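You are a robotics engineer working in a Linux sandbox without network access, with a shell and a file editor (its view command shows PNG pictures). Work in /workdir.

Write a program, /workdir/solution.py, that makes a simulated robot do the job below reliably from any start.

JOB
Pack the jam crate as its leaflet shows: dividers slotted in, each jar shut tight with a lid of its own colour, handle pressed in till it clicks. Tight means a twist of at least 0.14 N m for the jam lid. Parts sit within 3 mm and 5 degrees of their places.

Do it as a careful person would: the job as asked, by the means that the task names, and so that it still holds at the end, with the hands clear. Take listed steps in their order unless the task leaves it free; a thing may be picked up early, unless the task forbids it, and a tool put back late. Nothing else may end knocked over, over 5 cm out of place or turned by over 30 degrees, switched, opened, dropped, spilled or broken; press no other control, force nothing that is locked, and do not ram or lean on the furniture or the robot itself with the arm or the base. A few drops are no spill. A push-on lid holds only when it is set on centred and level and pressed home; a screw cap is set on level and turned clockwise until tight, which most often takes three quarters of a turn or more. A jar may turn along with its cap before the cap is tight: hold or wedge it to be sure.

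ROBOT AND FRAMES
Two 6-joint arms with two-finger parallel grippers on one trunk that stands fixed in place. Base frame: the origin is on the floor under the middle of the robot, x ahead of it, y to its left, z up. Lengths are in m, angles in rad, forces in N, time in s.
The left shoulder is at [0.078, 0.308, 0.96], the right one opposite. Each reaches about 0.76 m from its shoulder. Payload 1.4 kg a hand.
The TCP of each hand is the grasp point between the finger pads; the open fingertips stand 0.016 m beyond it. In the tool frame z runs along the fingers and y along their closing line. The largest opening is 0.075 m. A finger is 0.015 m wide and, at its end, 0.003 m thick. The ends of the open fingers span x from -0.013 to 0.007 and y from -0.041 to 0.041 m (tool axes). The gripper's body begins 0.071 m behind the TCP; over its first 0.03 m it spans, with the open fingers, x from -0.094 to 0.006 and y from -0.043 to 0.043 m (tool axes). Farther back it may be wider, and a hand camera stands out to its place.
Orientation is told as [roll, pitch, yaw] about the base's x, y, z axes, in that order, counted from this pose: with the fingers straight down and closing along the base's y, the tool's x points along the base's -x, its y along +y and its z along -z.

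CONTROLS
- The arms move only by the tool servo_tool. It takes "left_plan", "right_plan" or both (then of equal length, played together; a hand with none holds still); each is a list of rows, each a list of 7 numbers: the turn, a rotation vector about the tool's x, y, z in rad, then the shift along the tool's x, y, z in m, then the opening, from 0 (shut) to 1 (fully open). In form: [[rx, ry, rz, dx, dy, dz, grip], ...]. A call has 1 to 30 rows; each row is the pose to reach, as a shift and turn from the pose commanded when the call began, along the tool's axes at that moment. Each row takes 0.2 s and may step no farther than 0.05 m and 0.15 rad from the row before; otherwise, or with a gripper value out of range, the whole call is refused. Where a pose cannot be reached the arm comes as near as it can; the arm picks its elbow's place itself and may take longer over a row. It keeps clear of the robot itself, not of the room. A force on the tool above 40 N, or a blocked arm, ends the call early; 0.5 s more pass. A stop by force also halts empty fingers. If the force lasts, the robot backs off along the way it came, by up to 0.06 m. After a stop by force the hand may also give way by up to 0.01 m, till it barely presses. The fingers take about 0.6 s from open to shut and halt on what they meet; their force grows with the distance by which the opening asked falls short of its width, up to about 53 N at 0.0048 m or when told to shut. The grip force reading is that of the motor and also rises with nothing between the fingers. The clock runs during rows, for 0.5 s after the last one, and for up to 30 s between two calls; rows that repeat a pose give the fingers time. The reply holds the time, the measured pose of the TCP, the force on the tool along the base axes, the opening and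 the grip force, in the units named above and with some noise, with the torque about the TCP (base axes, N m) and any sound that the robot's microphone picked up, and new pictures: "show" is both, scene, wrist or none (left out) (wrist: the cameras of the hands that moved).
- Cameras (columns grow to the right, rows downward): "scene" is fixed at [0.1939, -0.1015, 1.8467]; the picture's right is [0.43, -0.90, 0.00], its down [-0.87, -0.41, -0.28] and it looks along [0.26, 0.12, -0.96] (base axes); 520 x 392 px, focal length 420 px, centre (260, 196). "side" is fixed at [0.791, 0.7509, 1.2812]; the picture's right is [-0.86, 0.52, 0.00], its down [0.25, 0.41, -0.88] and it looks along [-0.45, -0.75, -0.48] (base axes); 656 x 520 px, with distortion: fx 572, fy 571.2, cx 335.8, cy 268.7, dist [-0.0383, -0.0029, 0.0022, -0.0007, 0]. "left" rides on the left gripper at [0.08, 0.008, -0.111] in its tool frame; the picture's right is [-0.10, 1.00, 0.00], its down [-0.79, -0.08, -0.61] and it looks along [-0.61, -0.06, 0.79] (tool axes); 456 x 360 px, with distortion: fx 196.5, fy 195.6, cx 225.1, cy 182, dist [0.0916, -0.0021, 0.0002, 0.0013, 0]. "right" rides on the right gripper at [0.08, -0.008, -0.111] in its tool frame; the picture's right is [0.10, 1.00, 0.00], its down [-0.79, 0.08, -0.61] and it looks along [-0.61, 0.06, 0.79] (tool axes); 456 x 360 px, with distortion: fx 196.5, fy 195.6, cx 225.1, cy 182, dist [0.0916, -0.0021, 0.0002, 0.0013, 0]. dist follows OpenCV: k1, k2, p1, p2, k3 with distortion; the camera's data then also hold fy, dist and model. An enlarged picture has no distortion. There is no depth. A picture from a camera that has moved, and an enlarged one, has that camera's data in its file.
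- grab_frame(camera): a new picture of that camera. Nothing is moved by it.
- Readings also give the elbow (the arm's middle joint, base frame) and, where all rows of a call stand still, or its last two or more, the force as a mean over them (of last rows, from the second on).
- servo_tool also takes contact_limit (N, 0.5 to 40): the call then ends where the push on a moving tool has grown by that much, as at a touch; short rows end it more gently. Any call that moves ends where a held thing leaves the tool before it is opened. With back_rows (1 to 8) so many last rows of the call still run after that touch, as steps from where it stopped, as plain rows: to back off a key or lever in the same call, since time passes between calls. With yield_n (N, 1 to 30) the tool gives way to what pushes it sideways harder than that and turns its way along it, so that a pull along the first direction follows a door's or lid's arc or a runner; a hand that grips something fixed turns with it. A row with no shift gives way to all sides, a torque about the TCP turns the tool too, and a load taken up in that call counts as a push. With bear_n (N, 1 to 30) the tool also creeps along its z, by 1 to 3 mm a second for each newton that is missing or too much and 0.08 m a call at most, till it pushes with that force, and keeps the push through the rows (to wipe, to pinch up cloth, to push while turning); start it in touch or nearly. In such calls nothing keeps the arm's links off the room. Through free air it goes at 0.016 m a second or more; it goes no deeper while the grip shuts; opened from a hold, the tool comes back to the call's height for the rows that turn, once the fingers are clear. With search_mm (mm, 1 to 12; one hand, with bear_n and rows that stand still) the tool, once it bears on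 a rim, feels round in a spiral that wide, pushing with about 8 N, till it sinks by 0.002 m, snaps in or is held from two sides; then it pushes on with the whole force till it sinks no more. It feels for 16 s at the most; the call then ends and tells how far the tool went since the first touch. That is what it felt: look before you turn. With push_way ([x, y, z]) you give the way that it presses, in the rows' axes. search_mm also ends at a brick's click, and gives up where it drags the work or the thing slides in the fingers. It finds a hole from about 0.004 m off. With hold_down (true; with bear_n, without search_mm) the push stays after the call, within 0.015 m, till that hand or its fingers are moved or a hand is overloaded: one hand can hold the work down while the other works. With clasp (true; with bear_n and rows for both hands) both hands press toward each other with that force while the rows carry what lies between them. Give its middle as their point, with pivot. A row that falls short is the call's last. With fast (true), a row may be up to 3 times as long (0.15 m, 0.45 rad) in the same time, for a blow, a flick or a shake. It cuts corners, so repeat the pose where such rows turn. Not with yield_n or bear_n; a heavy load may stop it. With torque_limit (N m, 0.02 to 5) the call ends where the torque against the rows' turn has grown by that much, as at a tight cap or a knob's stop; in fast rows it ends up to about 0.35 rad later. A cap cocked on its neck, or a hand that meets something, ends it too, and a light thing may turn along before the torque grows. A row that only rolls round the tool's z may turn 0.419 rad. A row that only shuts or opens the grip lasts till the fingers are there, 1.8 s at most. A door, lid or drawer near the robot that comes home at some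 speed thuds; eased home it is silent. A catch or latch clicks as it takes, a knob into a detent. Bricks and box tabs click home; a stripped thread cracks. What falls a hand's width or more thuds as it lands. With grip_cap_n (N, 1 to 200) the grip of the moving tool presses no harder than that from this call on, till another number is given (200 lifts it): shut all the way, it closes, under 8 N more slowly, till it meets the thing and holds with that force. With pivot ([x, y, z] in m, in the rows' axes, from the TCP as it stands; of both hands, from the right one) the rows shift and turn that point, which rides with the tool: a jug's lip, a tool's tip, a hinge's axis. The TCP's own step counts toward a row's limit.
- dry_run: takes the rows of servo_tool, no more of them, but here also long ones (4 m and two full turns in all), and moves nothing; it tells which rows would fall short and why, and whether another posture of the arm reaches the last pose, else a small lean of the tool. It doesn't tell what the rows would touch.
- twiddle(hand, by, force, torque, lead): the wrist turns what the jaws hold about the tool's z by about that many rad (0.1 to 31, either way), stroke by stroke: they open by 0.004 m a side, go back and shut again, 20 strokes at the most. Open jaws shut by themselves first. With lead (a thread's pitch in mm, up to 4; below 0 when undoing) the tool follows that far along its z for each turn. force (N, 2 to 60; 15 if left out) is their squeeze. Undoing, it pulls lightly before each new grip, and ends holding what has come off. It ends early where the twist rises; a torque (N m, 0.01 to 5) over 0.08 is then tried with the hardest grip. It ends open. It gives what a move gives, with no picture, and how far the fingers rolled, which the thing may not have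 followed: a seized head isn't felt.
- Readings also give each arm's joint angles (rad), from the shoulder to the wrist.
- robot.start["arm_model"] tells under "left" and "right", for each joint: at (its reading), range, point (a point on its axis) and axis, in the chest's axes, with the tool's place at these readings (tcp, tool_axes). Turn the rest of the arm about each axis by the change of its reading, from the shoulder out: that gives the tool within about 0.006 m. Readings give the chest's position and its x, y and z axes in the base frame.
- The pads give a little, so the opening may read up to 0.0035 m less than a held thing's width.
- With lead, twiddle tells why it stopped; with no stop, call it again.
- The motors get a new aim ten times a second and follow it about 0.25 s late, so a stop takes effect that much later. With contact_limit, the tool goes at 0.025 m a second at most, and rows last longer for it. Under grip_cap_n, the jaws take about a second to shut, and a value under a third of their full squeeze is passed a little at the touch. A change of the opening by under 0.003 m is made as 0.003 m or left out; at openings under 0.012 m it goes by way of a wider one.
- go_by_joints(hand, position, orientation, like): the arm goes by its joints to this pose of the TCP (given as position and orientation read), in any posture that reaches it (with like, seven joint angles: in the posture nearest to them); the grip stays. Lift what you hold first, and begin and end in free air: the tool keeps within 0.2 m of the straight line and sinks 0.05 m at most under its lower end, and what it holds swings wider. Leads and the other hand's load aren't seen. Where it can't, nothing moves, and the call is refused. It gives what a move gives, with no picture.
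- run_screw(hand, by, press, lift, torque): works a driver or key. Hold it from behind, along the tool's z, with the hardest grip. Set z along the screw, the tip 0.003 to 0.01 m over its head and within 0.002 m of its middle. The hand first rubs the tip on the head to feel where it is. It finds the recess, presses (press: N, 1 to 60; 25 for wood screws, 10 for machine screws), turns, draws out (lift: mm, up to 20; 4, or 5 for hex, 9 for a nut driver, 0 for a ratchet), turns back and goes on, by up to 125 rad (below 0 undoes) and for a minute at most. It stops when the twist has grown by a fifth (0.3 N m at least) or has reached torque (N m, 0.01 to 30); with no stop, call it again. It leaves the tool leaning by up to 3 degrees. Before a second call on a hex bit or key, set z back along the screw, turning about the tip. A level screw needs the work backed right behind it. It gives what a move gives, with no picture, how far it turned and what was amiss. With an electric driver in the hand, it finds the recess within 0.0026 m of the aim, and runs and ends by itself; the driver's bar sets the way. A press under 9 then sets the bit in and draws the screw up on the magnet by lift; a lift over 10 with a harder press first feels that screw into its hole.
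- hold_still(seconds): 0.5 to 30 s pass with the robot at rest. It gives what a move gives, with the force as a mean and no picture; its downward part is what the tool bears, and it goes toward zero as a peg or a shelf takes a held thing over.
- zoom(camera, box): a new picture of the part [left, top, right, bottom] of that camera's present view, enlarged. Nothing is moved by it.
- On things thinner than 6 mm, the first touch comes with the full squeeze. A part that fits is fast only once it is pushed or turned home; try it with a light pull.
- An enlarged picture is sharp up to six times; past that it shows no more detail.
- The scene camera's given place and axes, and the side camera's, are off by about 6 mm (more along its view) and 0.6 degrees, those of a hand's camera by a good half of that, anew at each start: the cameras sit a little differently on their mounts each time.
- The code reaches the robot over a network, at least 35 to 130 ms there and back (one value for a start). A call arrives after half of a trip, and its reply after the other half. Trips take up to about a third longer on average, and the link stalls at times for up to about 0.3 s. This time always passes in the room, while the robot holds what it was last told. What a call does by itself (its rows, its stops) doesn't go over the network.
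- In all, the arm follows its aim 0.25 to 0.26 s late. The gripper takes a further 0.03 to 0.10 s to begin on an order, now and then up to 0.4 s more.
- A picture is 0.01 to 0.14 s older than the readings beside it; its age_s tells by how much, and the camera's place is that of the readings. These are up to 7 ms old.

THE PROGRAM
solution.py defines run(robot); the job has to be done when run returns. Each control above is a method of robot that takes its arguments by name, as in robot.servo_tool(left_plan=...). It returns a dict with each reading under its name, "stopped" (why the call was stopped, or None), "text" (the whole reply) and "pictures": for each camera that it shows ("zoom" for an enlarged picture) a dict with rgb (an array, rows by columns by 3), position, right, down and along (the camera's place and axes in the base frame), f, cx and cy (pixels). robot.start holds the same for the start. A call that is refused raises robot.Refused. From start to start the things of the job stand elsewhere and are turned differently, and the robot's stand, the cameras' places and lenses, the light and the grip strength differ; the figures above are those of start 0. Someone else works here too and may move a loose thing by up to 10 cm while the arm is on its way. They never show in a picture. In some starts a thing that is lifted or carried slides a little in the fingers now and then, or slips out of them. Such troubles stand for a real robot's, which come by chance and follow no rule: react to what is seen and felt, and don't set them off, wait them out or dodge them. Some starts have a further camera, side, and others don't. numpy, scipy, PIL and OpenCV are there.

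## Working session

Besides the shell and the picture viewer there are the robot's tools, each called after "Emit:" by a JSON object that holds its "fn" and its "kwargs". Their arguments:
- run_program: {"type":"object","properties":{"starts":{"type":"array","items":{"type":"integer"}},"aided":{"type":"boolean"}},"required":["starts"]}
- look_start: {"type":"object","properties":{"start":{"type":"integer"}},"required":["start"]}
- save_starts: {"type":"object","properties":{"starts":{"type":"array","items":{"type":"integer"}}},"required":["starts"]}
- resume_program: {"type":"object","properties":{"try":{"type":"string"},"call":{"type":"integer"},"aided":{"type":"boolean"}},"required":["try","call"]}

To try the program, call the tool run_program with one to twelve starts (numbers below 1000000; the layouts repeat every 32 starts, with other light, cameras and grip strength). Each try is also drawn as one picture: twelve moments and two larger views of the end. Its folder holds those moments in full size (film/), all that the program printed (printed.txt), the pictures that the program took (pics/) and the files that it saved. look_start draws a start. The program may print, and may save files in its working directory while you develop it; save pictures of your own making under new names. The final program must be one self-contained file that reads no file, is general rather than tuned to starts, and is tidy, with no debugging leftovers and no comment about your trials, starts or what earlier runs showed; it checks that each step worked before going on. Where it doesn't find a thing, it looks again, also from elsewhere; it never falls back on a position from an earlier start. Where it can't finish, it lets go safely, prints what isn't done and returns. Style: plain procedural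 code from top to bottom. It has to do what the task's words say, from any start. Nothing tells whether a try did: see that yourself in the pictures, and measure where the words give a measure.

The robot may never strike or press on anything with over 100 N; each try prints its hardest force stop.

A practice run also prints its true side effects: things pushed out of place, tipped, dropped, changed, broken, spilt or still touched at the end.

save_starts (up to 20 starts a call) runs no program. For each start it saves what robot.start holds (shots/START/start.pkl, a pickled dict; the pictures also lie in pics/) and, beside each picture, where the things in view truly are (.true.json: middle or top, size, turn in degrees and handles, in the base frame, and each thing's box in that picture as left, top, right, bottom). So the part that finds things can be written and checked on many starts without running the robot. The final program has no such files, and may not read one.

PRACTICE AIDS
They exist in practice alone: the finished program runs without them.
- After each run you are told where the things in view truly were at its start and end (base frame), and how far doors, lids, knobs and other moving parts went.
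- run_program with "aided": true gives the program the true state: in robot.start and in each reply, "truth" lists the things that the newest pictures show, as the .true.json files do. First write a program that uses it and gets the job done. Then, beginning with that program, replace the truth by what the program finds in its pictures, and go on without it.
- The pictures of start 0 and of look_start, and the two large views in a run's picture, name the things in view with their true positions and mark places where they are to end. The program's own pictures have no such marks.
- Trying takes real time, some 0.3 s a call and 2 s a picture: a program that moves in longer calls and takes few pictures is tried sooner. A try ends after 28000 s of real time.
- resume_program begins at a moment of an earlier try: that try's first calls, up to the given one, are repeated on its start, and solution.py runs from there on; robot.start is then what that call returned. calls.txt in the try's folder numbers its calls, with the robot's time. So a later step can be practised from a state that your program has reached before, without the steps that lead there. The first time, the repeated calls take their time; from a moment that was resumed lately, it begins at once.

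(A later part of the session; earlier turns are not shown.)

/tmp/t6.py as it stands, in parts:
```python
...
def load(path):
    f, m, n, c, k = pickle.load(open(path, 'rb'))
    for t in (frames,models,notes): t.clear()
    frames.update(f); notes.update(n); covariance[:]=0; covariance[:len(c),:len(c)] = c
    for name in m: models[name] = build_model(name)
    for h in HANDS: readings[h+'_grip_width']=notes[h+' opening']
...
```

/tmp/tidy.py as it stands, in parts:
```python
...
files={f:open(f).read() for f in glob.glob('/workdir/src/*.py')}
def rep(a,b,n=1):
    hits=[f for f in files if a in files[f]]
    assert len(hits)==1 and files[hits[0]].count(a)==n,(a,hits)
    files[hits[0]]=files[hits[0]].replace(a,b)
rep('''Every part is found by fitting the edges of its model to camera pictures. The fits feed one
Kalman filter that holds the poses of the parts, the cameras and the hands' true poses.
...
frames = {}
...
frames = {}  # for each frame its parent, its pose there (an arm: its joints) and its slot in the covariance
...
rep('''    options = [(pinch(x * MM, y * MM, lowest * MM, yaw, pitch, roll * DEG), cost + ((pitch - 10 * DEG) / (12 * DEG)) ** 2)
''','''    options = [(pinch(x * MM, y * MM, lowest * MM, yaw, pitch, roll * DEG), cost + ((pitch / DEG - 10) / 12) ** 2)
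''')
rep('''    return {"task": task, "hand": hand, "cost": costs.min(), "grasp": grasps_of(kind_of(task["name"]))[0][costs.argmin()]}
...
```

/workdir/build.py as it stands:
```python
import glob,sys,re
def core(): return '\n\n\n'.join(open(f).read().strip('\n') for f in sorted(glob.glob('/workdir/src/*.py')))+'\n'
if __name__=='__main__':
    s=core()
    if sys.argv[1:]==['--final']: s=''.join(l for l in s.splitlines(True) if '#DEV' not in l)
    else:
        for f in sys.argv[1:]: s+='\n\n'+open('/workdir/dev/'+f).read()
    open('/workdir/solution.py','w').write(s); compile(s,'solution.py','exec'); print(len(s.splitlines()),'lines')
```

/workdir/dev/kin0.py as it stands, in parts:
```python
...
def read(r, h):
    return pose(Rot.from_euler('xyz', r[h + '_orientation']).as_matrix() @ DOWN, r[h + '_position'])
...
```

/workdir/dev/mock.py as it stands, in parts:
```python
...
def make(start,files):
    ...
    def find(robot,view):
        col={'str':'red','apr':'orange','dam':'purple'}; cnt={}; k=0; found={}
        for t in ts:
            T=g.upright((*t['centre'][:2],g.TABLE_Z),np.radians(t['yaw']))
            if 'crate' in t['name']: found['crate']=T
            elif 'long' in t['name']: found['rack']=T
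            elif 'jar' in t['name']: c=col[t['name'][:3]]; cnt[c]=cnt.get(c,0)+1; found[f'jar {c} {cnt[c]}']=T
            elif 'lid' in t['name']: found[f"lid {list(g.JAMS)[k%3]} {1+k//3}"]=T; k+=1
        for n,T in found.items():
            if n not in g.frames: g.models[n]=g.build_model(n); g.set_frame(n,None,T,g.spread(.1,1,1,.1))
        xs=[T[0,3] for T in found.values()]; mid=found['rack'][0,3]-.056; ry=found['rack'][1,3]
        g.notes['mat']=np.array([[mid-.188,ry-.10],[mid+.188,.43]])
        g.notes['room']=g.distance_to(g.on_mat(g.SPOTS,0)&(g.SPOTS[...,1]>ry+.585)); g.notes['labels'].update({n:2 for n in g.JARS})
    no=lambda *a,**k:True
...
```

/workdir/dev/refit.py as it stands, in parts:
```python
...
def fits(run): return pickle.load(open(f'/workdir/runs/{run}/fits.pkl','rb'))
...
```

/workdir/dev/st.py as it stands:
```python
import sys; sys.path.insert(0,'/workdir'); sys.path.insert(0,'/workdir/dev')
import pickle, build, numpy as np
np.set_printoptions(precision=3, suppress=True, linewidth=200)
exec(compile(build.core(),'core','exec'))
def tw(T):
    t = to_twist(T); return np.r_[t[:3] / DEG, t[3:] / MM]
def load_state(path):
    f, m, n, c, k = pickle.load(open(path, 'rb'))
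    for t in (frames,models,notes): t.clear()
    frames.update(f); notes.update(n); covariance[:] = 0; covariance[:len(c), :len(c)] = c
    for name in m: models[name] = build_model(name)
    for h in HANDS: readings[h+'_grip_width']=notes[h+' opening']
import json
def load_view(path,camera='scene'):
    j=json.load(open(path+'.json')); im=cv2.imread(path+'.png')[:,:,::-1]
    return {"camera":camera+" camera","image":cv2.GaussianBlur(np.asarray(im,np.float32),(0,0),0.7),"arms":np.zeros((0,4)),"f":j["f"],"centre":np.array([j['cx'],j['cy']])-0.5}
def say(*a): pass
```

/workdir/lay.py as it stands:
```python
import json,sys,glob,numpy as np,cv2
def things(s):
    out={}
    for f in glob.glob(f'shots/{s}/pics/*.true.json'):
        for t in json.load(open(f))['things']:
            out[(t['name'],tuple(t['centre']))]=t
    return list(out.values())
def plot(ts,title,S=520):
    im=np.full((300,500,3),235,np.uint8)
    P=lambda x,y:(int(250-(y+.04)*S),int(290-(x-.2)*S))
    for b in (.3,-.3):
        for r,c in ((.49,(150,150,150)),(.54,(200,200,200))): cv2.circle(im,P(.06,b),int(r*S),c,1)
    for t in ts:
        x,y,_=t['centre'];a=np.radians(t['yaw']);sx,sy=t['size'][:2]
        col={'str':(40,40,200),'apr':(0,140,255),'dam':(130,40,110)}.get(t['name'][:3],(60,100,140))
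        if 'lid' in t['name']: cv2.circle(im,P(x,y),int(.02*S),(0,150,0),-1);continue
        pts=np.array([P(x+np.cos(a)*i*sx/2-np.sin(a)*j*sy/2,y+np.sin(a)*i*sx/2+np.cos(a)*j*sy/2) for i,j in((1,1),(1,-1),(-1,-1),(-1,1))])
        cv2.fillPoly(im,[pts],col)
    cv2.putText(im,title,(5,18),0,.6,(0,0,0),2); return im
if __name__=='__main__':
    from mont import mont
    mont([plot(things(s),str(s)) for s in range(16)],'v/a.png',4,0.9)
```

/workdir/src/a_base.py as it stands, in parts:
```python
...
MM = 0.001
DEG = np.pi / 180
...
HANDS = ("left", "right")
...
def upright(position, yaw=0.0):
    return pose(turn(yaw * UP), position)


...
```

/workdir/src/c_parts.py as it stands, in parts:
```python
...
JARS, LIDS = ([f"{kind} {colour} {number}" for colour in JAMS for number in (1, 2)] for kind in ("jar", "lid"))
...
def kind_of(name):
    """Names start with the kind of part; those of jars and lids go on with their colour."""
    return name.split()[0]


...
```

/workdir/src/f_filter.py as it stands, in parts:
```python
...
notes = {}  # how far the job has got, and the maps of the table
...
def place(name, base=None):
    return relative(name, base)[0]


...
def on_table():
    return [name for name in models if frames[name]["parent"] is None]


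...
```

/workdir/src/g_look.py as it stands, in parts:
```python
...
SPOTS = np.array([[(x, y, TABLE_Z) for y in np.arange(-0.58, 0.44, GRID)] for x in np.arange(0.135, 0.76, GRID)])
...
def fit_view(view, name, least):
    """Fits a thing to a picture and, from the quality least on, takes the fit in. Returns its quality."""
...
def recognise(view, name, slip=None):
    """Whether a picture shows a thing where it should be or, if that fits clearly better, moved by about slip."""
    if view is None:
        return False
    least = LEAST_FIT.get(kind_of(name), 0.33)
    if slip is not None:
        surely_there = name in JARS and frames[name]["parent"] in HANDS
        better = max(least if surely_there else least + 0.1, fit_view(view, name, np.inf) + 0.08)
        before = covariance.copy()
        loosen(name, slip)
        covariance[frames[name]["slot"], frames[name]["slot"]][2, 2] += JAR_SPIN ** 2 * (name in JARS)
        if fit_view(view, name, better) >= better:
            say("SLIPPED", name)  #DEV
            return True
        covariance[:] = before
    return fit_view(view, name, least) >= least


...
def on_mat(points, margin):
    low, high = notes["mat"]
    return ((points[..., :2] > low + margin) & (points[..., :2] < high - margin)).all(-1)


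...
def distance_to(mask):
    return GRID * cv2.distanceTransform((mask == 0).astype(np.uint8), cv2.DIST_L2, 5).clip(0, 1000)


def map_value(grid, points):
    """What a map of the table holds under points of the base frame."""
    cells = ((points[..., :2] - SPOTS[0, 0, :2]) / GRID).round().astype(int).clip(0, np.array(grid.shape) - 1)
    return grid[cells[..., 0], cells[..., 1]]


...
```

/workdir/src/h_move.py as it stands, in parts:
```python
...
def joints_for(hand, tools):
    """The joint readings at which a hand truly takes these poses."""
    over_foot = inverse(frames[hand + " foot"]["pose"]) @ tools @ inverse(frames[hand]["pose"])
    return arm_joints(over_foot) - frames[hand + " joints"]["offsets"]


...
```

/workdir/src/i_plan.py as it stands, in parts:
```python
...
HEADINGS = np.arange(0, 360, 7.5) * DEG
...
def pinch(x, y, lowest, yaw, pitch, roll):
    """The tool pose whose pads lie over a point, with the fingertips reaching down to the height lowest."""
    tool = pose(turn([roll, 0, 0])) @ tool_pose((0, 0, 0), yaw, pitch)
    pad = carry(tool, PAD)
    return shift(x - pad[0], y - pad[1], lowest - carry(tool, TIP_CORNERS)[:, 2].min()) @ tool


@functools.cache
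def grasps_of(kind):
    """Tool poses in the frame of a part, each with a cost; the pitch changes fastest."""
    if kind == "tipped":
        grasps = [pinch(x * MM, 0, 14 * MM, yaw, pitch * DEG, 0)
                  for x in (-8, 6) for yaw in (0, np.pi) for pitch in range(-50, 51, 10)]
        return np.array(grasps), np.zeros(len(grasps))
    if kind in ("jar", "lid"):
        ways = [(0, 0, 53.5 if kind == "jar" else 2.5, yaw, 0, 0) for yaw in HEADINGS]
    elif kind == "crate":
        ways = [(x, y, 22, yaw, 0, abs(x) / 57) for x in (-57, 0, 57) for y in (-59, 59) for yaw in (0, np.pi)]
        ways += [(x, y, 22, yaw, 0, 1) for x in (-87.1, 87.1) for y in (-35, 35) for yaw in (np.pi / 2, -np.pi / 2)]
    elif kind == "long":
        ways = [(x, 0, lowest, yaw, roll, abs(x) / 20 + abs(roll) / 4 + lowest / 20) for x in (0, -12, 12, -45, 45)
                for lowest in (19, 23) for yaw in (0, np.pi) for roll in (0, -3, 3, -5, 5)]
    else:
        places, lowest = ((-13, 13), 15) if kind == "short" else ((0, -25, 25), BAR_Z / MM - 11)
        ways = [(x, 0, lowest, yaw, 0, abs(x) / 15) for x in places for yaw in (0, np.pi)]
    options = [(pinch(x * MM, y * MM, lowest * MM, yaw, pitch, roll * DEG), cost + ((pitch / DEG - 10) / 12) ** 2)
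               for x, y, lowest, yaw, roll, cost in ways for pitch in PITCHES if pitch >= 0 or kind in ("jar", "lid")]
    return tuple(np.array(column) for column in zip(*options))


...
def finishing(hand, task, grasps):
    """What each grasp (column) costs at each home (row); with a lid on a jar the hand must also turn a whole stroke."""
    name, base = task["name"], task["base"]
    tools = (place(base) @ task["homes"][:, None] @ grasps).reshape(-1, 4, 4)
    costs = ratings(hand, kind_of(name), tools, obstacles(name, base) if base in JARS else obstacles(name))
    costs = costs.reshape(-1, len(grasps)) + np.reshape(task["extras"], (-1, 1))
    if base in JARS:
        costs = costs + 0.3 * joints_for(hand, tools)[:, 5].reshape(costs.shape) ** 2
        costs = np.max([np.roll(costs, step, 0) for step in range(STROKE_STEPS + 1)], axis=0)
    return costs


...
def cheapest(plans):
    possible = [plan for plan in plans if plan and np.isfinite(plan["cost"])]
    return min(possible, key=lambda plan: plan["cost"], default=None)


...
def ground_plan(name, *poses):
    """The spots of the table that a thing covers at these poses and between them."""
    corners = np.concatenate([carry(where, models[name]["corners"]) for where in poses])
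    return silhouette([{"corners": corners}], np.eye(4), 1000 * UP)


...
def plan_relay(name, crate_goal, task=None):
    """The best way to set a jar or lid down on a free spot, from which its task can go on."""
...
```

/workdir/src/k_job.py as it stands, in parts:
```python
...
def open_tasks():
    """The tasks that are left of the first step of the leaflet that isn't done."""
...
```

```bash
cd /workdir
cat > /tmp/p4.py <<'E'
exec(open('/tmp/tidy.py').read().split("rep('''Every part")[0])
rep('''        ways = [(0, 0, 53.5 if kind == "jar" else 2.5, yaw, 0, 0) for yaw in HEADINGS]
''','''        ways = [(0, 0, 55 if kind == "jar" else 2.5, yaw, 0, 0) for yaw in HEADINGS]  # clear of a jar's shoulder
''')
rep('''    options = [(pinch(x * MM, y * MM, lowest * MM, yaw, pitch, roll * DEG), cost + ((pitch / DEG - 10) / 12) ** 2)
''','''    options = [(pinch(x * MM, y * MM, lowest * MM, yaw, pitch, roll * DEG), cost + pitch_cost(pitch / DEG))
''')
rep('''@functools.cache
def grasps_of''','''def pitch_cost(degrees):
    return ((degrees - 10) / 12) ** 2 if degrees >= 0 else 1 + (degrees / 15) ** 2


@functools.cache
def grasps_of''')
rep('''        costs = costs + 0.3 * joints_for(hand, tools)[:, 5].reshape(costs.shape) ** 2
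''','''        wrist, lean = joints_for(hand, tools)[:, 5], np.arccos(-tools[:, 2, 2].clip(-1, 1)) / DEG
        costs = costs + (0.3 * wrist ** 2 + ((lean - 30).clip(0) / 5) ** 2).reshape(costs.shape)
''')
rep('''        surely_there = name in JARS and frames[name]["parent"] in HANDS
        better = max(least if surely_there else least + 0.1, fit_view(view, name, np.inf) + 0.08)
''','''        held = frames[name]["parent"] in HANDS
        gain = 0.18 if held and kind_of(name) in ("short", "long") else 0.08  # a held divider shows only its edge
        better = max(least if held and name in JARS else least + 0.1, fit_view(view, name, np.inf) + gain)
''')
for f,s in files.items(): open(f,'w').write(s)
E
python3 /tmp/p4.py; cat > dev/mockall.sh <<'E'
#!/bin/bash
cd /workdir; for s in "$@"; do echo $s; done | xargs -P 2 -I{} sh -c 'OMP_NUM_THREADS=1 OPENBLAS_NUM_THREADS=1 timeout 500 python3 dev/mock.py - {} 2>&1 | grep -v "^start" | tr "\n" " " | cut -c1-150 > /tmp/mo{}.txt'
for s in "$@"; do echo "$s: $(cat /tmp/mo$s.txt) plans $(grep -c PLAN /tmp/mock$s/trace.txt) | $(grep PLAN /tmp/mock$s/trace.txt | sed -E 's/.*PLAN ([a-z]+).*-> ([A-Za-z]+).*cost ([0-9.]+) pitch (-?[0-9]+).*/\1>\2:\3@\4/' | awk -F'[:@]' '$2>4.5||$3>25||$3<0{printf "%s ", $0}')"; done
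E
bash dev/mockall.sh $(seq 0 27)
```

```text
0: The crate is packed.  plans 27 | lid>None:5.0@10 lid>None:5.0@10 lid>None:5.0@10 jar>crate:4.3@35 jar>crate:5.9@35 jar>crate:6.0@35 jar>None:9.4@35 
1: The crate is packed.  plans 24 | lid>None:5.0@10 jar>crate:4.3@35 jar>crate:5.8@35 
2: The crate is packed.  plans 24 | lid>None:5.0@10 lid>jar:9.0@35 lid>jar:12.6@40 
3: The crate is packed.  plans 27 | lid>None:5.0@10 lid>None:5.0@10 lid>None:5.3@5 lid>None:6.8@10 jar>crate:2.8@30 
4: The crate is packed.  plans 22 | lid>None:6.9@25 jar>crate:4.3@35 jar>crate:3.2@30 
5: The crate is packed.  plans 22 | jar>crate:3.0@30 jar>crate:2.8@30 lid>jar:3.6@30 
6: The crate is packed.  plans 22 | 
7: The crate is packed.  plans 22 | 
8: The crate is packed.  plans 23 | lid>None:5.0@10 jar>crate:2.8@30 jar>crate:5.3@35 jar>crate:5.4@35 jar>crate:6.2@40 
9: The crate is packed.  plans 24 | lid>None:5.2@15 jar>crate:3.3@30 jar>crate:4.4@35 
10: The crate is packed.  plans 22 | jar>crate:3.0@30 jar>crate:4.3@35 
11: The crate is packed.  plans 24 | jar>None:5.0@10 lid>None:5.7@20 
12: The crate is packed.  plans 25 | jar>None:5.0@10 lid>None:5.0@10 
13: The crate is packed.  plans 27 | lid>None:5.0@10 lid>None:5.0@10 jar>None:5.9@15 jar>None:11.3@35 jar>crate:2.8@30 jar>crate:2.8@30 jar>crate:3.2@30 
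14: The crate is packed.  plans 25 | jar>None:5.0@10 lid>None:5.0@10 jar>crate:3.0@30 jar>crate:5.7@35 lid>jar:13.7@40 
15: The crate is packed.  plans 22 | jar>crate:6.2@40 jar>crate:6.5@40 
16: The crate is packed.  plans 24 | lid>None:5.0@10 jar>crate:4.0@30 jar>crate:5.8@35 jar>crate:4.3@35 jar>crate:6.8@40 jar>crate:8.5@45 
17: The crate is packed.  plans 22 | 
18: The crate is packed.  plans 21 | jar>crate:4.3@35 
19: The crate is packed.  plans 24 | lid>None:5.0@10 lid>None:5.2@15 lid>jar:11.3@40 
20: The crate is packed.  plans 22 | jar>crate:5.1@35 jar>crate:4.5@35 lid>jar:5.6@20 
21: The crate is packed.  plans 24 | lid>None:5.0@10 
22: The crate is packed.  plans 25 | jar>None:5.0@10 lid>None:5.0@10 
23: The crate is packed.  plans 23 | jar>crate:4.3@35 jar>crate:4.3@35 lid>None:6.4@10 
24: Not done: jar purple 2, lid red 1, lid red 2, lid orange 1, lid orange 2, lid purple 1, lid purple 2, handle  plans 9 | 
25: The crate is packed.  plans 25 | lid>None:5.0@10 lid>None:5.0@10 jar>crate:2.8@30 jar>crate:3.3@30 jar>crate:6.3@35 lid>jar:4.5@30 
26: The crate is packed.  plans 23 | lid>jar:7.1@-15 lid>None:9.7@-25 lid>None:11.7@-30 lid>None:13.7@-30 
27: The crate is packed.  plans 25 | lid>None:5.0@10 jar>crate:2.8@30 jar>crate:6.2@40 jar>crate:6.2@40 jar>crate:6.5@40 lid>None:17.4@45 
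```

```bash
cd /workdir && sed -i 's/>ry+.585))/>max(ry+.585,max(T[1,3] for T in found.values())+.045)))/' dev/mock.py && cat > dev/reach.py <<'E'
exec(open('/workdir/dev/st.py').read())
import glob,time
rng=np.random.default_rng(int(sys.argv[2]))
tot={}
for d in sys.argv[3:]:
    for stage,ndone in (('jar',3),('jar',8),('lid',9),('lid',14)):
        f=next(f for f in sorted(glob.glob(d+'/state*.pkl')) if len(pickle.load(open(f,'rb'))[2]['done'])==ndone)
        for k in range(int(sys.argv[1])):
            load_state(f); notes.setdefault('failed',{h:[] for h in HANDS})
            notes['room']=np.pad(notes['room'],((len(SPOTS)-len(notes['room']),0),(0,0)),'edge')
            loose=[n for n in on_table() if kind_of(n)==stage]
            if not loose: break
            name=rng.choice(loose); rad={'jar':.033,'lid':.02}[stage]
            free=distance_to(np.any([ground_plan(o,place(o)) for o in on_table() if o!=name]+[notes['room']==0],axis=0))
            ok=(free>rad+.008)&on_mat(SPOTS,rad+.012)&(np.linalg.norm(SPOTS-place(name)[:3,3],axis=2)<.1)
            if not ok.any(): continue
            p=SPOTS[ok][rng.integers(ok.sum())]; frames[name]['pose']=upright(p,rng.uniform(0,6.3))
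            tasks=[t for t in open_tasks() if t['name']==name]
            plan=cheapest(map(plan_direct,tasks))
            if plan is None or plan['cost']>7: plan=cheapest([plan]+[plan_relay(name,place('crate'),t) for t in tasks[:1]])
            c=np.inf if plan is None else plan['cost']; tot.setdefault(stage,[]).append(c)
            if c>28:
                near=sorted((round(float(map_value(distance_to(ground_plan(o,place(o))),p))*1000),o) for o in on_table() if o!=name)[:2]
                print(d[5:],ndone,name,p[:2].round(3),'cost %.0f'%c,'stranger %.0f'%(map_value(notes['room'],p)*1000),near,'mat',notes['mat'][:,0].round(2),flush=True)
for s,c in tot.items(): c=np.array(c); print(s,len(c),'none',np.isinf(c).sum(),'>28',(c>28).sum())
E
export OMP_NUM_THREADS=1 OPENBLAS_NUM_THREADS=1; (timeout 560 python3 dev/reach.py 10 1 runs/034_start22[4-9] runs/039_start26 runs/033_start15 > /tmp/r1.txt 2>&1 &  timeout 560 python3 dev/reach.py 10 2 runs/034_start23* runs/039_start58 runs/039_start23 runs/033_start105 > /tmp/r2.txt 2>&1; wait); cat /tmp/r1.txt /tmp/r2.txt
```

```text
jar 160 none 0 >28 0
lid 160 none 0 >28 0
034_start238 14 lid purple 2 [ 0.684 -0.001] cost inf stranger 330 [(141, 'crate'), (203, 'rack')] mat [0.34 0.72]
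jar 178 none 0 >28 0
lid 180 none 1 >28 1
```

```bash
cd /workdir && python3 build.py trace.py && rm -rf bak/src_040 && cp -r src bak/src_040
```

```text
2016 lines
```

Emit:
{"fn": "run_program", "kwargs": {"starts": [48,49,50,51,52,53,54,55,56,57,122,59]}}

```text
start 48: the program ran to its end; ended at 1134 s after 1236 calls; force stops 0; side effects: none; picture: runs/040_start48/film.png
truly, at the start (base frame, m): jam crate middle [0.59, -0.083, 0.76], turned -106.0 degrees; short divider middle [0.562, -0.265, 0.763], turned 0.0 degrees; short divider middle [0.562, -0.305, 0.763], turned 0.0 degrees; long divider middle [0.562, -0.345, 0.763], turned 0.0 degrees; strawberry jam jar middle [0.543, 0.149, 0.773], turned -117.0 degrees; strawberry jam jar middle [0.625, 0.203, 0.773], turned 1.0 degrees; apricot jam jar middle [0.459, 0.133, 0.773], turned -51.0 degrees; apricot jam jar middle [0.653, 0.1, 0.773], turned 176.0 degrees; damson jam jar middle [0.361, 0.091, 0.773], turned 90.0 degrees; damson jam jar middle [0.446, 0.222, 0.773], turned 61.0 degrees; jam lid middle [0.45, -0.108, 0.747], turned -169.0 degrees; jam lid middle [0.41, -0.357, 0.747], turned -84.0 degrees; jam lid middle [0.448, 0.01, 0.747], turned -14.0 degrees; jam lid middle [0.375, -0.151, 0.747], turned 45.0 degrees; jam lid middle [0.411, -0.239, 0.747], turned 9.0 degrees; jam lid middle [0.355, -0.058, 0.747], turned -111.0 degrees
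truly, at the end (base frame, m): jam crate middle [0.499, -0.135, 0.76], turned -108.0 degrees; short divider middle [0.508, -0.108, 0.762], turned -18.0 degrees; short divider middle [0.491, -0.161, 0.762], turned -18.0 degrees; long divider middle [0.499, -0.135, 0.762], turned 72.0 degrees; strawberry jam jar middle [0.543, -0.089, 0.778], turned -109.0 degrees; strawberry jam jar middle [0.491, -0.072, 0.778], turned -109.0 degrees; apricot jam jar middle [0.526, -0.143, 0.778], turned -108.0 degrees; apricot jam jar middle [0.473, -0.127, 0.778], turned 72.0 degrees; damson jam jar middle [0.509, -0.198, 0.778], turned 71.0 degrees; damson jam jar middle [0.455, -0.181, 0.778], turned 72.0 degrees; jam lid middle [0.543, -0.089, 0.808], turned -24.0 degrees; jam lid middle [0.491, -0.072, 0.808], turned 46.0 degrees; jam lid middle [0.526, -0.143, 0.808], turned 87.0 degrees; jam lid middle [0.473, -0.127, 0.808], turned -175.0 degrees; jam lid middle [0.455, -0.181, 0.808], turned -91.0 degrees; jam lid middle [0.509, -0.198, 0.808], turned 20.0 degrees
The crate is packed.

start 49: the program ran to its end; ended at 1091 s after 1165 calls; force stops 0; side effects: none; picture: runs/040_start49/film.png
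truly, at the start (base frame, m): jam crate middle [0.47, 0.004, 0.76], turned -92.0 degrees; short divider middle [0.463, -0.147, 0.763], turned 4.0 degrees; short divider middle [0.466, -0.186, 0.763], turned 4.0 degrees; long divider middle [0.468, -0.226, 0.763], turned 4.0 degrees; strawberry jam jar middle [0.295, 0.114, 0.773], turned -78.0 degrees; strawberry jam jar middle [0.549, 0.269, 0.773], turned 160.0 degrees; apricot jam jar middle [0.417, 0.194, 0.773], turned -88.0 degrees; apricot jam jar middle [0.327, 0.321, 0.773], turned 168.0 degrees; damson jam jar middle [0.341, 0.239, 0.773], turned -18.0 degrees; damson jam jar middle [0.458, 0.287, 0.773], turned 51.0 degrees; jam lid middle [0.534, 0.169, 0.747], turned -122.0 degrees; jam lid middle [0.294, -0.256, 0.747], turned 122.0 degrees; jam lid middle [0.29, -0.017, 0.747], turned 93.0 degrees; jam lid middle [0.349, -0.042, 0.747], turned -175.0 degrees; jam lid middle [0.287, -0.178, 0.747], turned -138.0 degrees; jam lid middle [0.362, 0.107, 0.747], turned -2.0 degrees
truly, at the end (base frame, m): jam crate middle [0.456, -0.01, 0.76], turned -95.0 degrees; short divider middle [0.458, 0.018, 0.762], turned -5.0 degrees; short divider middle [0.453, -0.038, 0.762], turned -5.0 degrees; long divider middle [0.455, -0.01, 0.762], turned 85.0 degrees; strawberry jam jar middle [0.49, 0.045, 0.778], turned -96.0 degrees; strawberry jam jar middle [0.433, 0.049, 0.778], turned -96.0 degrees; apricot jam jar middle [0.484, -0.011, 0.778], turned -95.0 degrees; apricot jam jar middle [0.428, -0.007, 0.778], turned -96.0 degrees; damson jam jar middle [0.423, -0.064, 0.778], turned -95.0 degrees; damson jam jar middle [0.479, -0.068, 0.778], turned -95.0 degrees; jam lid middle [0.433, 0.049,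 0.808], turned -36.0 degrees; jam lid middle [0.49, 0.045, 0.808], turned 5.0 degrees; jam lid middle [0.484, -0.011, 0.808], turned -166.0 degrees; jam lid middle [0.428, -0.007, 0.808], turned 83.0 degrees; jam lid middle [0.423, -0.064, 0.808], turned -37.0 degrees; jam lid middle [0.479, -0.068, 0.808], turned 54.0 degrees
The crate is packed.

start 50: the program ran to its end; ended at 1346 s after 1488 calls; force stops 0; side effects: none; picture: runs/040_start50/film.png
truly, at the start (base frame, m): jam crate middle [0.448, 0.008, 0.76], turned -85.0 degrees; short divider middle [0.467, -0.149, 0.763], turned 1.0 degrees; short divider middle [0.467, -0.189, 0.763], turned 1.0 degrees; long divider middle [0.468, -0.229, 0.763], turned 1.0 degrees; strawberry jam jar middle [0.428, 0.281, 0.773], turned -31.0 degrees; strawberry jam jar middle [0.557, 0.213, 0.773], turned -109.0 degrees; apricot jam jar middle [0.458, 0.199, 0.773], turned 82.0 degrees; apricot jam jar middle [0.296, 0.304, 0.773], turned -10.0 degrees; damson jam jar middle [0.603, -0.045, 0.773], turned 122.0 degrees; damson jam jar middle [0.538, 0.31, 0.773], turned -31.0 degrees; jam lid middle [0.287, -0.033, 0.747], turned -90.0 degrees; jam lid middle [0.279, -0.25, 0.747], turned -152.0 degrees; jam lid middle [0.344, 0.165, 0.747], turned -79.0 degrees; jam lid middle [0.286, -0.096, 0.747], turned -65.0 degrees; jam lid middle [0.279, -0.17, 0.747], turned -152.0 degrees; jam lid middle [0.334, 0.091, 0.747], turned 164.0 degrees
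truly, at the end (base frame, m): jam crate middle [0.454, 0.01, 0.76], turned -87.0 degrees; short divider middle [0.452, 0.038, 0.762], turned 3.0 degrees; short divider middle [0.455, -0.018, 0.762], turned 3.0 degrees; long divider middle [0.454, 0.01, 0.762], turned 93.0 degrees; strawberry jam jar middle [0.478, 0.067, 0.778], turned 93.0 degrees; strawberry jam jar middle [0.423, 0.064, 0.778], turned -88.0 degrees; apricot jam jar middle [0.483, 0.011, 0.778], turned 92.0 degrees; apricot jam jar middle [0.426, 0.009, 0.778], turned -88.0 degrees; damson jam jar middle [0.428, -0.046, 0.778], turned 94.0 degrees; damson jam jar middle [0.486, -0.044, 0.778], turned -87.0 degrees; jam lid middle [0.478, 0.067, 0.808], turned -36.0 degrees; jam lid middle [0.423, 0.064, 0.808], turned 36.0 degrees; jam lid middle [0.483, 0.011, 0.808], turned -1.0 degrees; jam lid middle [0.426, 0.009, 0.808], turned 80.0 degrees; jam lid middle [0.486, -0.044, 0.808], turned -120.0 degrees; jam lid middle [0.428, -0.046, 0.808], turned -123.0 degrees
The crate is packed.

start 51: the program ran to its end; ended at 1310 s after 1291 calls; force stops 0; side effects: none; picture: runs/040_start51/film.png
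truly, at the start (base frame, m): jam crate middle [0.515, 0.02, 0.76], turned -90.0 degrees; short divider middle [0.523, -0.156, 0.763], turned 5.0 degrees; short divider middle [0.526, -0.196, 0.763], turned 5.0 degrees; long divider middle [0.529, -0.236, 0.763], turned 5.0 degrees; strawberry jam jar middle [0.386, 0.148, 0.773], turned 153.0 degrees; strawberry jam jar middle [0.582, 0.289, 0.773], turned -101.0 degrees; apricot jam jar middle [0.477, 0.179, 0.773], turned 154.0 degrees; apricot jam jar middle [0.379, 0.246, 0.773], turned 22.0 degrees; damson jam jar middle [0.552, 0.207, 0.773], turned -179.0 degrees; damson jam jar middle [0.467, 0.312, 0.773], turned 60.0 degrees; jam lid middle [0.415, -0.064, 0.747], turned -175.0 degrees; jam lid middle [0.326, 0.031, 0.747], turned 104.0 degrees; jam lid middle [0.632, -0.03, 0.747], turned 149.0 degrees; jam lid middle [0.321, -0.079, 0.747], turned 65.0 degrees; jam lid middle [0.332, -0.22, 0.747], turned -21.0 degrees; jam lid middle [0.404, 0.027, 0.747], turned -86.0 degrees
truly, at the end (base frame, m): jam crate middle [0.455, -0.017, 0.76], turned -92.0 degrees; short divider middle [0.455, 0.012, 0.762], turned -2.0 degrees; short divider middle [0.454, -0.045, 0.762], turned -2.0 degrees; long divider middle [0.454, -0.017, 0.762], turned 88.0 degrees; strawberry jam jar middle [0.486, 0.038, 0.778], turned -92.0 degrees; strawberry jam jar middle [0.427, 0.041, 0.778], turned -92.0 degrees; apricot jam jar middle [0.426, -0.016, 0.778], turned -92.0 degrees; apricot jam jar middle [0.483, -0.016, 0.778], turned -92.0 degrees; damson jam jar middle [0.426, -0.072, 0.778], turned 88.0 degrees; damson jam jar middle [0.482, -0.073, 0.778], turned -92.0 degrees; jam lid middle [0.427, 0.041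, 0.808], turned -56.0 degrees; jam lid middle [0.486, 0.038, 0.808], turned 153.0 degrees; jam lid middle [0.483, -0.016, 0.808], turned -33.0 degrees; jam lid middle [0.426, -0.016, 0.808], turned -94.0 degrees; jam lid middle [0.426, -0.072, 0.808], turned 103.0 degrees; jam lid middle [0.482, -0.073, 0.808], turned 39.0 degrees
The crate is packed.

start 52: the program ran to its end; ended at 1235 s after 1225 calls; force stops 0; side effects: none; picture: runs/040_start52/film.png
truly, at the start (base frame, m): jam crate middle [0.503, -0.09, 0.76], turned -95.0 degrees; short divider middle [0.46, -0.255, 0.763], turned -1.0 degrees; short divider middle [0.459, -0.295, 0.763], turned -1.0 degrees; long divider middle [0.458, -0.335, 0.763], turned -1.0 degrees; strawberry jam jar middle [0.31, 0.08, 0.773], turned -83.0 degrees; strawberry jam jar middle [0.557, 0.15, 0.773], turned -107.0 degrees; apricot jam jar middle [0.461, 0.14, 0.773], turned 78.0 degrees; apricot jam jar middle [0.379, 0.151, 0.773], turned 175.0 degrees; damson jam jar middle [0.546, 0.065, 0.773], turned 178.0 degrees; damson jam jar middle [0.471, 0.223, 0.773], turned 11.0 degrees; jam lid middle [0.366, -0.158, 0.747], turned 99.0 degrees; jam lid middle [0.317, -0.344, 0.747], turned -2.0 degrees; jam lid middle [0.385, 0.017, 0.747], turned 67.0 degrees; jam lid middle [0.288, -0.199, 0.747], turned -18.0 degrees; jam lid middle [0.248, -0.275, 0.747], turned 33.0 degrees; jam lid middle [0.325, -0.072, 0.747], turned -30.0 degrees
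truly, at the end (base frame, m): jam crate middle [0.477, -0.099, 0.76], turned -98.0 degrees; short divider middle [0.48, -0.071, 0.762], turned -8.0 degrees; short divider middle [0.473, -0.126, 0.762], turned -8.0 degrees; long divider middle [0.476, -0.099, 0.762], turned 82.0 degrees; strawberry jam jar middle [0.512, -0.046, 0.778], turned -98.0 degrees; strawberry jam jar middle [0.456, -0.04, 0.778], turned -99.0 degrees; apricot jam jar middle [0.45, -0.095, 0.778], turned 82.0 degrees; apricot jam jar middle [0.506, -0.103, 0.778], turned 82.0 degrees; damson jam jar middle [0.498, -0.16, 0.778], turned 82.0 degrees; damson jam jar middle [0.441, -0.152, 0.778], turned -98.0 degrees; jam lid middle [0.456, -0.04, 0.808], turned -90.0 degrees; jam lid middle [0.512, -0.046, 0.808], turned 87.0 degrees; jam lid middle [0.506, -0.103, 0.808], turned 149.0 degrees; jam lid middle [0.45, -0.095, 0.808], turned -25.0 degrees; jam lid middle [0.498, -0.16, 0.808], turned 54.0 degrees; jam lid middle [0.441, -0.152, 0.808], turned 104.0 degrees
The crate is packed.

start 53: the program ran to its end; ended at 1184 s after 1242 calls; force stops 0; side effects: none; picture: runs/040_start53/film.png
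truly, at the start (base frame, m): jam crate middle [0.499, 0.011, 0.76], turned -90.0 degrees; short divider middle [0.469, -0.147, 0.763], turned 8.0 degrees; short divider middle [0.475, -0.187, 0.763], turned 8.0 degrees; long divider middle [0.481, -0.227, 0.763], turned 8.0 degrees; strawberry jam jar middle [0.435, 0.199, 0.773], turned 15.0 degrees; strawberry jam jar middle [0.555, 0.276, 0.773], turned -24.0 degrees; apricot jam jar middle [0.342, 0.117, 0.773], turned 165.0 degrees; apricot jam jar middle [0.307, 0.257, 0.773], turned -152.0 degrees; damson jam jar middle [0.545, 0.193, 0.773], turned -160.0 degrees; damson jam jar middle [0.431, 0.306, 0.773], turned 139.0 degrees; jam lid middle [0.384, -0.031, 0.747], turned -96.0 degrees; jam lid middle [0.3, -0.254, 0.747], turned 123.0 degrees; jam lid middle [0.262, 0.179, 0.747], turned -135.0 degrees; jam lid middle [0.299, -0.058, 0.747], turned 1.0 degrees; jam lid middle [0.301, -0.136, 0.747], turned 3.0 degrees; jam lid middle [0.358, 0.043, 0.747], turned 69.0 degrees
truly, at the end (base frame, m): jam crate middle [0.467, -0.004, 0.76], turned -90.0 degrees; short divider middle [0.467, 0.024, 0.762], turned 0.0 degrees; short divider middle [0.467, -0.032, 0.762], turned -1.0 degrees; long divider middle [0.467, -0.004, 0.762], turned 90.0 degrees; strawberry jam jar middle [0.497, 0.052, 0.778], turned -91.0 degrees; strawberry jam jar middle [0.438, 0.054, 0.778], turned -91.0 degrees; apricot jam jar middle [0.495, -0.003, 0.778], turned 89.0 degrees; apricot jam jar middle [0.439, -0.004, 0.778], turned 89.0 degrees; damson jam jar middle [0.439, -0.06, 0.778], turned 89.0 degrees; damson jam jar middle [0.495, -0.061, 0.778], turned 89.0 degrees; jam lid middle [0.497, 0.052, 0.808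], turned 143.0 degrees; jam lid middle [0.438, 0.054, 0.808], turned -12.0 degrees; jam lid middle [0.495, -0.003, 0.808], turned -46.0 degrees; jam lid middle [0.439, -0.004, 0.808], turned 120.0 degrees; jam lid middle [0.439, -0.06, 0.808], turned 71.0 degrees; jam lid middle [0.495, -0.061, 0.808], turned 83.0 degrees
The crate is packed.

start 54: the program ran to its end; ended at 1269 s after 1221 calls; force stops 0; side effects: none; picture: runs/040_start54/film.png
truly, at the start (base frame, m): jam crate middle [0.546, 0.004, 0.76], turned -88.0 degrees; short divider middle [0.491, -0.153, 0.763], turned 1.0 degrees; short divider middle [0.492, -0.193, 0.763], turned 1.0 degrees; long divider middle [0.492, -0.233, 0.763], turned 1.0 degrees; strawberry jam jar middle [0.385, 0.065, 0.773], turned 38.0 degrees; strawberry jam jar middle [0.546, 0.273, 0.773], turned 34.0 degrees; apricot jam jar middle [0.447, 0.181, 0.773], turned -81.0 degrees; apricot jam jar middle [0.4, 0.293, 0.773], turned -65.0 degrees; damson jam jar middle [0.58, 0.166, 0.773], turned -103.0 degrees; damson jam jar middle [0.314, 0.325, 0.773], turned -98.0 degrees; jam lid middle [0.317, -0.05, 0.747], turned -36.0 degrees; jam lid middle [0.338, -0.256, 0.747], turned -49.0 degrees; jam lid middle [0.317, 0.16, 0.747], turned 87.0 degrees; jam lid middle [0.406, -0.015, 0.747], turned -83.0 degrees; jam lid middle [0.332, -0.184, 0.747], turned 158.0 degrees; jam lid middle [0.311, 0.072, 0.747], turned 13.0 degrees
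truly, at the end (base frame, m): jam crate middle [0.453, -0.008, 0.76], turned -90.0 degrees; short divider middle [0.453, 0.02, 0.762], turned 0.0 degrees; short divider middle [0.453, -0.037, 0.762], turned -1.0 degrees; long divider middle [0.453, -0.008, 0.762], turned 90.0 degrees; strawberry jam jar middle [0.426, 0.049, 0.778], turned -90.0 degrees; strawberry jam jar middle [0.483, 0.049, 0.778], turned -91.0 degrees; apricot jam jar middle [0.481, -0.008, 0.778], turned -91.0 degrees; apricot jam jar middle [0.425, -0.008, 0.778], turned 90.0 degrees; damson jam jar middle [0.482, -0.065, 0.778], turned -91.0 degrees; damson jam jar middle [0.425, -0.064, 0.778], turned 90.0 degrees; jam lid middle [0.426, 0.049, 0.808], turned 45.0 degrees; jam lid middle [0.483, 0.049, 0.808], turned 41.0 degrees; jam lid middle [0.481, -0.008, 0.808], turned -168.0 degrees; jam lid middle [0.425, -0.008, 0.808], turned 77.0 degrees; jam lid middle [0.482, -0.065, 0.808], turned -45.0 degrees; jam lid middle [0.425, -0.064, 0.808], turned 99.0 degrees
The crate is packed.

start 55: the program ran to its end; ended at 1188 s after 1130 calls; force stops 0; side effects: none; picture: runs/040_start55/film.png
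truly, at the start (base frame, m): jam crate middle [0.515, -0.03, 0.76], turned -90.0 degrees; short divider middle [0.525, -0.181, 0.763], turned 0.0 degrees; short divider middle [0.525, -0.221, 0.763], turned 0.0 degrees; long divider middle [0.525, -0.261, 0.763], turned 0.0 degrees; strawberry jam jar middle [0.354, 0.158, 0.773], turned -97.0 degrees; strawberry jam jar middle [0.631, -0.107, 0.773], turned 90.0 degrees; apricot jam jar middle [0.571, 0.134, 0.773], turned -154.0 degrees; apricot jam jar middle [0.439, 0.233, 0.773], turned -168.0 degrees; damson jam jar middle [0.579, 0.226, 0.773], turned -51.0 degrees; damson jam jar middle [0.486, 0.137, 0.773], turned 135.0 degrees; jam lid middle [0.394, 0.08, 0.747], turned 151.0 degrees; jam lid middle [0.319, -0.178, 0.747], turned 4.0 degrees; jam lid middle [0.325, 0.27, 0.747], turned -45.0 degrees; jam lid middle [0.362, -0.026, 0.747], turned -141.0 degrees; jam lid middle [0.373, -0.269, 0.747], turned 105.0 degrees; jam lid middle [0.308, 0.064, 0.747], turned -11.0 degrees
truly, at the end (base frame, m): jam crate middle [0.464, -0.053, 0.76], turned -94.0 degrees; short divider middle [0.466, -0.025, 0.762], turned -4.0 degrees; short divider middle [0.462, -0.082, 0.762], turned -4.0 degrees; long divider middle [0.464, -0.053, 0.762], turned 86.0 degrees; strawberry jam jar middle [0.497, 0.002, 0.778], turned -95.0 degrees; strawberry jam jar middle [0.439, 0.005, 0.778], turned 86.0 degrees; apricot jam jar middle [0.436, -0.051, 0.778], turned 85.0 degrees; apricot jam jar middle [0.493, -0.055, 0.778], turned 86.0 degrees; damson jam jar middle [0.49, -0.111, 0.778], turned -94.0 degrees; damson jam jar middle [0.433, -0.108, 0.778], turned 86.0 degrees; jam lid middle [0.439, 0.005, 0.808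], turned -122.0 degrees; jam lid middle [0.497, 0.002, 0.808], turned -166.0 degrees; jam lid middle [0.493, -0.055, 0.808], turned -49.0 degrees; jam lid middle [0.436, -0.051, 0.808], turned -77.0 degrees; jam lid middle [0.49, -0.111, 0.808], turned -161.0 degrees; jam lid middle [0.433, -0.108, 0.808], turned 82.0 degrees
The crate is packed.

start 56: the program ran to its end; ended at 1142 s after 1206 calls; force stops 0; side effects: none; picture: runs/040_start56/film.png
truly, at the start (base frame, m): jam crate middle [0.486, 0.023, 0.76], turned -77.0 degrees; short divider middle [0.462, -0.155, 0.763], turned 4.0 degrees; short divider middle [0.465, -0.195, 0.763], turned 4.0 degrees; long divider middle [0.467, -0.235, 0.763], turned 4.0 degrees; strawberry jam jar middle [0.354, 0.168, 0.773], turned -89.0 degrees; strawberry jam jar middle [0.517, 0.291, 0.773], turned -117.0 degrees; apricot jam jar middle [0.449, 0.197, 0.773], turned -100.0 degrees; apricot jam jar middle [0.383, 0.287, 0.773], turned 56.0 degrees; damson jam jar middle [0.553, 0.198, 0.773], turned -78.0 degrees; damson jam jar middle [0.372, 0.364, 0.773], turned -1.0 degrees; jam lid middle [0.341, -0.037, 0.747], turned 10.0 degrees; jam lid middle [0.28, -0.234, 0.747], turned -71.0 degrees; jam lid middle [0.284, 0.172, 0.747], turned 175.0 degrees; jam lid middle [0.307, -0.124, 0.747], turned -4.0 degrees; jam lid middle [0.293, 0.106, 0.747], turned -1.0 degrees; jam lid middle [0.297, 0.036, 0.747], turned -125.0 degrees
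truly, at the end (base frame, m): jam crate middle [0.45, -0.003, 0.76], turned -81.0 degrees; short divider middle [0.446, 0.025, 0.762], turned 9.0 degrees; short divider middle [0.454, -0.031, 0.762], turned 9.0 degrees; long divider middle [0.45, -0.003, 0.762], turned 99.0 degrees; strawberry jam jar middle [0.47, 0.057, 0.778], turned -81.0 degrees; strawberry jam jar middle [0.414, 0.048, 0.778], turned 98.0 degrees; apricot jam jar middle [0.478, 0.002, 0.778], turned 97.0 degrees; apricot jam jar middle [0.423, -0.006, 0.778], turned -82.0 degrees; damson jam jar middle [0.487, -0.054, 0.778], turned -82.0 degrees; damson jam jar middle [0.432, -0.063, 0.778], turned -81.0 degrees; jam lid middle [0.47, 0.057, 0.808], turned 102.0 degrees; jam lid middle [0.414, 0.048, 0.808], turned 152.0 degrees; jam lid middle [0.423, -0.006, 0.808], turned 153.0 degrees; jam lid middle [0.478, 0.002, 0.808], turned 63.0 degrees; jam lid middle [0.432, -0.063, 0.808], turned 75.0 degrees; jam lid middle [0.487, -0.054, 0.808], turned -35.0 degrees
The crate is packed.

start 57: the program ran to its end; ended at 1164 s after 1245 calls; force stops 0; side effects: none; picture: runs/040_start57/film.png
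truly, at the start (base frame, m): jam crate middle [0.58, -0.022, 0.76], turned -170.0 degrees; short divider middle [0.578, -0.182, 0.763], turned 0.0 degrees; short divider middle [0.578, -0.222, 0.763], turned 0.0 degrees; long divider middle [0.578, -0.262, 0.763], turned 0.0 degrees; strawberry jam jar middle [0.382, 0.062, 0.773], turned -80.0 degrees; strawberry jam jar middle [0.482, 0.299, 0.773], turned 79.0 degrees; apricot jam jar middle [0.53, 0.133, 0.773], turned -92.0 degrees; apricot jam jar middle [0.435, 0.22, 0.773], turned -86.0 degrees; damson jam jar middle [0.617, 0.156, 0.773], turned -159.0 degrees; damson jam jar middle [0.58, 0.252, 0.773], turned -65.0 degrees; jam lid middle [0.368, 0.198, 0.747], turned 117.0 degrees; jam lid middle [0.406, -0.318, 0.747], turned -103.0 degrees; jam lid middle [0.461, 0.128, 0.747], turned 88.0 degrees; jam lid middle [0.432, -0.133, 0.747], turned 89.0 degrees; jam lid middle [0.402, -0.218, 0.747], turned 106.0 degrees; jam lid middle [0.427, -0.075, 0.747], turned -6.0 degrees
truly, at the end (base frame, m): jam crate middle [0.454, -0.076, 0.76], turned -172.0 degrees; short divider middle [0.426, -0.08, 0.762], turned 98.0 degrees; short divider middle [0.482, -0.072, 0.762], turned 98.0 degrees; long divider middle [0.454, -0.076, 0.762], turned 8.0 degrees; strawberry jam jar middle [0.403, -0.112, 0.778], turned 8.0 degrees; strawberry jam jar middle [0.394, -0.057, 0.778], turned 8.0 degrees; apricot jam jar middle [0.459, -0.104, 0.778], turned -173.0 degrees; apricot jam jar middle [0.45, -0.048, 0.778], turned 7.0 degrees; damson jam jar middle [0.507, -0.039, 0.778], turned -172.0 degrees; damson jam jar middle [0.515, -0.095, 0.778], turned -172.0 degrees; jam lid middle [0.403, -0.112,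 0.808], turned 178.0 degrees; jam lid middle [0.394, -0.057, 0.808], turned 2.0 degrees; jam lid middle [0.459, -0.104, 0.808], turned -161.0 degrees; jam lid middle [0.45, -0.048, 0.808], turned -114.0 degrees; jam lid middle [0.515, -0.095, 0.808], turned -134.0 degrees; jam lid middle [0.507, -0.039, 0.808], turned 151.0 degrees
The crate is packed.

start 122: the program ran to its end; ended at 2258 s after 2833 calls; force stops 0; side effects: none; picture: runs/040_start122/film.png
truly, at the start (base frame, m): jam crate middle [0.404, -0.09, 0.76], turned -89.0 degrees; short divider middle [0.404, -0.245, 0.763], turned -4.0 degrees; short divider middle [0.401, -0.285, 0.763], turned -4.0 degrees; long divider middle [0.398, -0.325, 0.763], turned -4.0 degrees; strawberry jam jar middle [0.289, 0.0, 0.773], turned -104.0 degrees; strawberry jam jar middle [0.462, 0.095, 0.773], turned -61.0 degrees; apricot jam jar middle [0.371, 0.072, 0.773], turned 124.0 degrees; apricot jam jar middle [0.284, 0.112, 0.773], turned 165.0 degrees; damson jam jar middle [0.522, -0.023, 0.773], turned 180.0 degrees; damson jam jar middle [0.405, 0.203, 0.773], turned 105.0 degrees; jam lid middle [0.279, -0.113, 0.747], turned 73.0 degrees; jam lid middle [0.224, -0.301, 0.747], turned 99.0 degrees; jam lid middle [0.226, 0.19, 0.747], turned 29.0 degrees; jam lid middle [0.517, -0.166, 0.747], turned -143.0 degrees; jam lid middle [0.231, -0.191, 0.747], turned 0.0 degrees; jam lid middle [0.206, 0.098, 0.747], turned -104.0 degrees
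truly, at the end (base frame, m): jam crate middle [0.404, -0.085, 0.76], turned -91.0 degrees; short divider middle [0.405, -0.057, 0.762], turned -1.0 degrees; short divider middle [0.404, -0.113, 0.762], turned -1.0 degrees; long divider middle [0.405, -0.085, 0.762], turned 89.0 degrees; strawberry jam jar middle [0.434, -0.028, 0.778], turned -90.0 degrees; strawberry jam jar middle [0.377, -0.027, 0.778], turned 89.0 degrees; apricot jam jar middle [0.377, -0.084, 0.778], turned 89.0 degrees; apricot jam jar middle [0.432, -0.085, 0.778], turned -91.0 degrees; damson jam jar middle [0.432, -0.142, 0.778], turned 88.0 degrees; damson jam jar middle [0.376, -0.142, 0.778], turned 89.0 degrees; jam lid middle [0.434, -0.028, 0.808], turned 162.0 degrees; jam lid middle [0.377, -0.027, 0.808], turned -96.0 degrees; jam lid middle [0.432, -0.085, 0.808], turned 124.0 degrees; jam lid middle [0.377, -0.084, 0.808], turned 58.0 degrees; jam lid middle [0.432, -0.142, 0.808], turned 5.0 degrees; jam lid middle [0.376, -0.142, 0.808], turned 14.0 degrees
Not done: handle

start 59: the program ran to its end; ended at 1271 s after 1268 calls; force stops 0; side effects: none; picture: runs/040_start59/film.png
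truly, at the start (base frame, m): jam crate middle [0.565, -0.08, 0.76], turned -90.0 degrees; short divider middle [0.555, -0.224, 0.763], turned -1.0 degrees; short divider middle [0.555, -0.264, 0.763], turned -1.0 degrees; long divider middle [0.554, -0.304, 0.763], turned -1.0 degrees; strawberry jam jar middle [0.438, 0.093, 0.773], turned -161.0 degrees; strawberry jam jar middle [0.656, 0.15, 0.773], turned -151.0 degrees; apricot jam jar middle [0.548, 0.115, 0.773], turned -6.0 degrees; apricot jam jar middle [0.425, 0.189, 0.773], turned -100.0 degrees; damson jam jar middle [0.644, 0.07, 0.773], turned 105.0 degrees; damson jam jar middle [0.567, 0.219, 0.773], turned -53.0 degrees; jam lid middle [0.381, -0.202, 0.747], turned -95.0 degrees; jam lid middle [0.377, -0.38, 0.747], turned -39.0 degrees; jam lid middle [0.369, -0.023, 0.747], turned 115.0 degrees; jam lid middle [0.673, -0.078, 0.747], turned -153.0 degrees; jam lid middle [0.402, -0.309, 0.747], turned -17.0 degrees; jam lid middle [0.434, -0.136, 0.747], turned -113.0 degrees
truly, at the end (base frame, m): jam crate middle [0.459, -0.078, 0.76], turned -92.0 degrees; short divider middle [0.46, -0.049, 0.762], turned -2.0 degrees; short divider middle [0.457, -0.106, 0.762], turned -3.0 degrees; long divider middle [0.459, -0.078, 0.762], turned 88.0 degrees; strawberry jam jar middle [0.49, -0.023, 0.778], turned 88.0 degrees; strawberry jam jar middle [0.432, -0.02, 0.778], turned -93.0 degrees; apricot jam jar middle [0.431, -0.075, 0.778], turned -92.0 degrees; apricot jam jar middle [0.488, -0.079, 0.778], turned -93.0 degrees; damson jam jar middle [0.429, -0.134, 0.778], turned 87.0 degrees; damson jam jar middle [0.485, -0.136, 0.778], turned -93.0 degrees; jam lid middle [0.432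, -0.02, 0.808], turned -23.0 degrees; jam lid middle [0.49, -0.023, 0.808], turned 109.0 degrees; jam lid middle [0.431, -0.075, 0.808], turned -45.0 degrees; jam lid middle [0.488, -0.079, 0.808], turned 31.0 degrees; jam lid middle [0.429, -0.134, 0.808], turned 94.0 degrees; jam lid middle [0.485, -0.136, 0.808], turned -25.0 degrees
The crate is packed.
```

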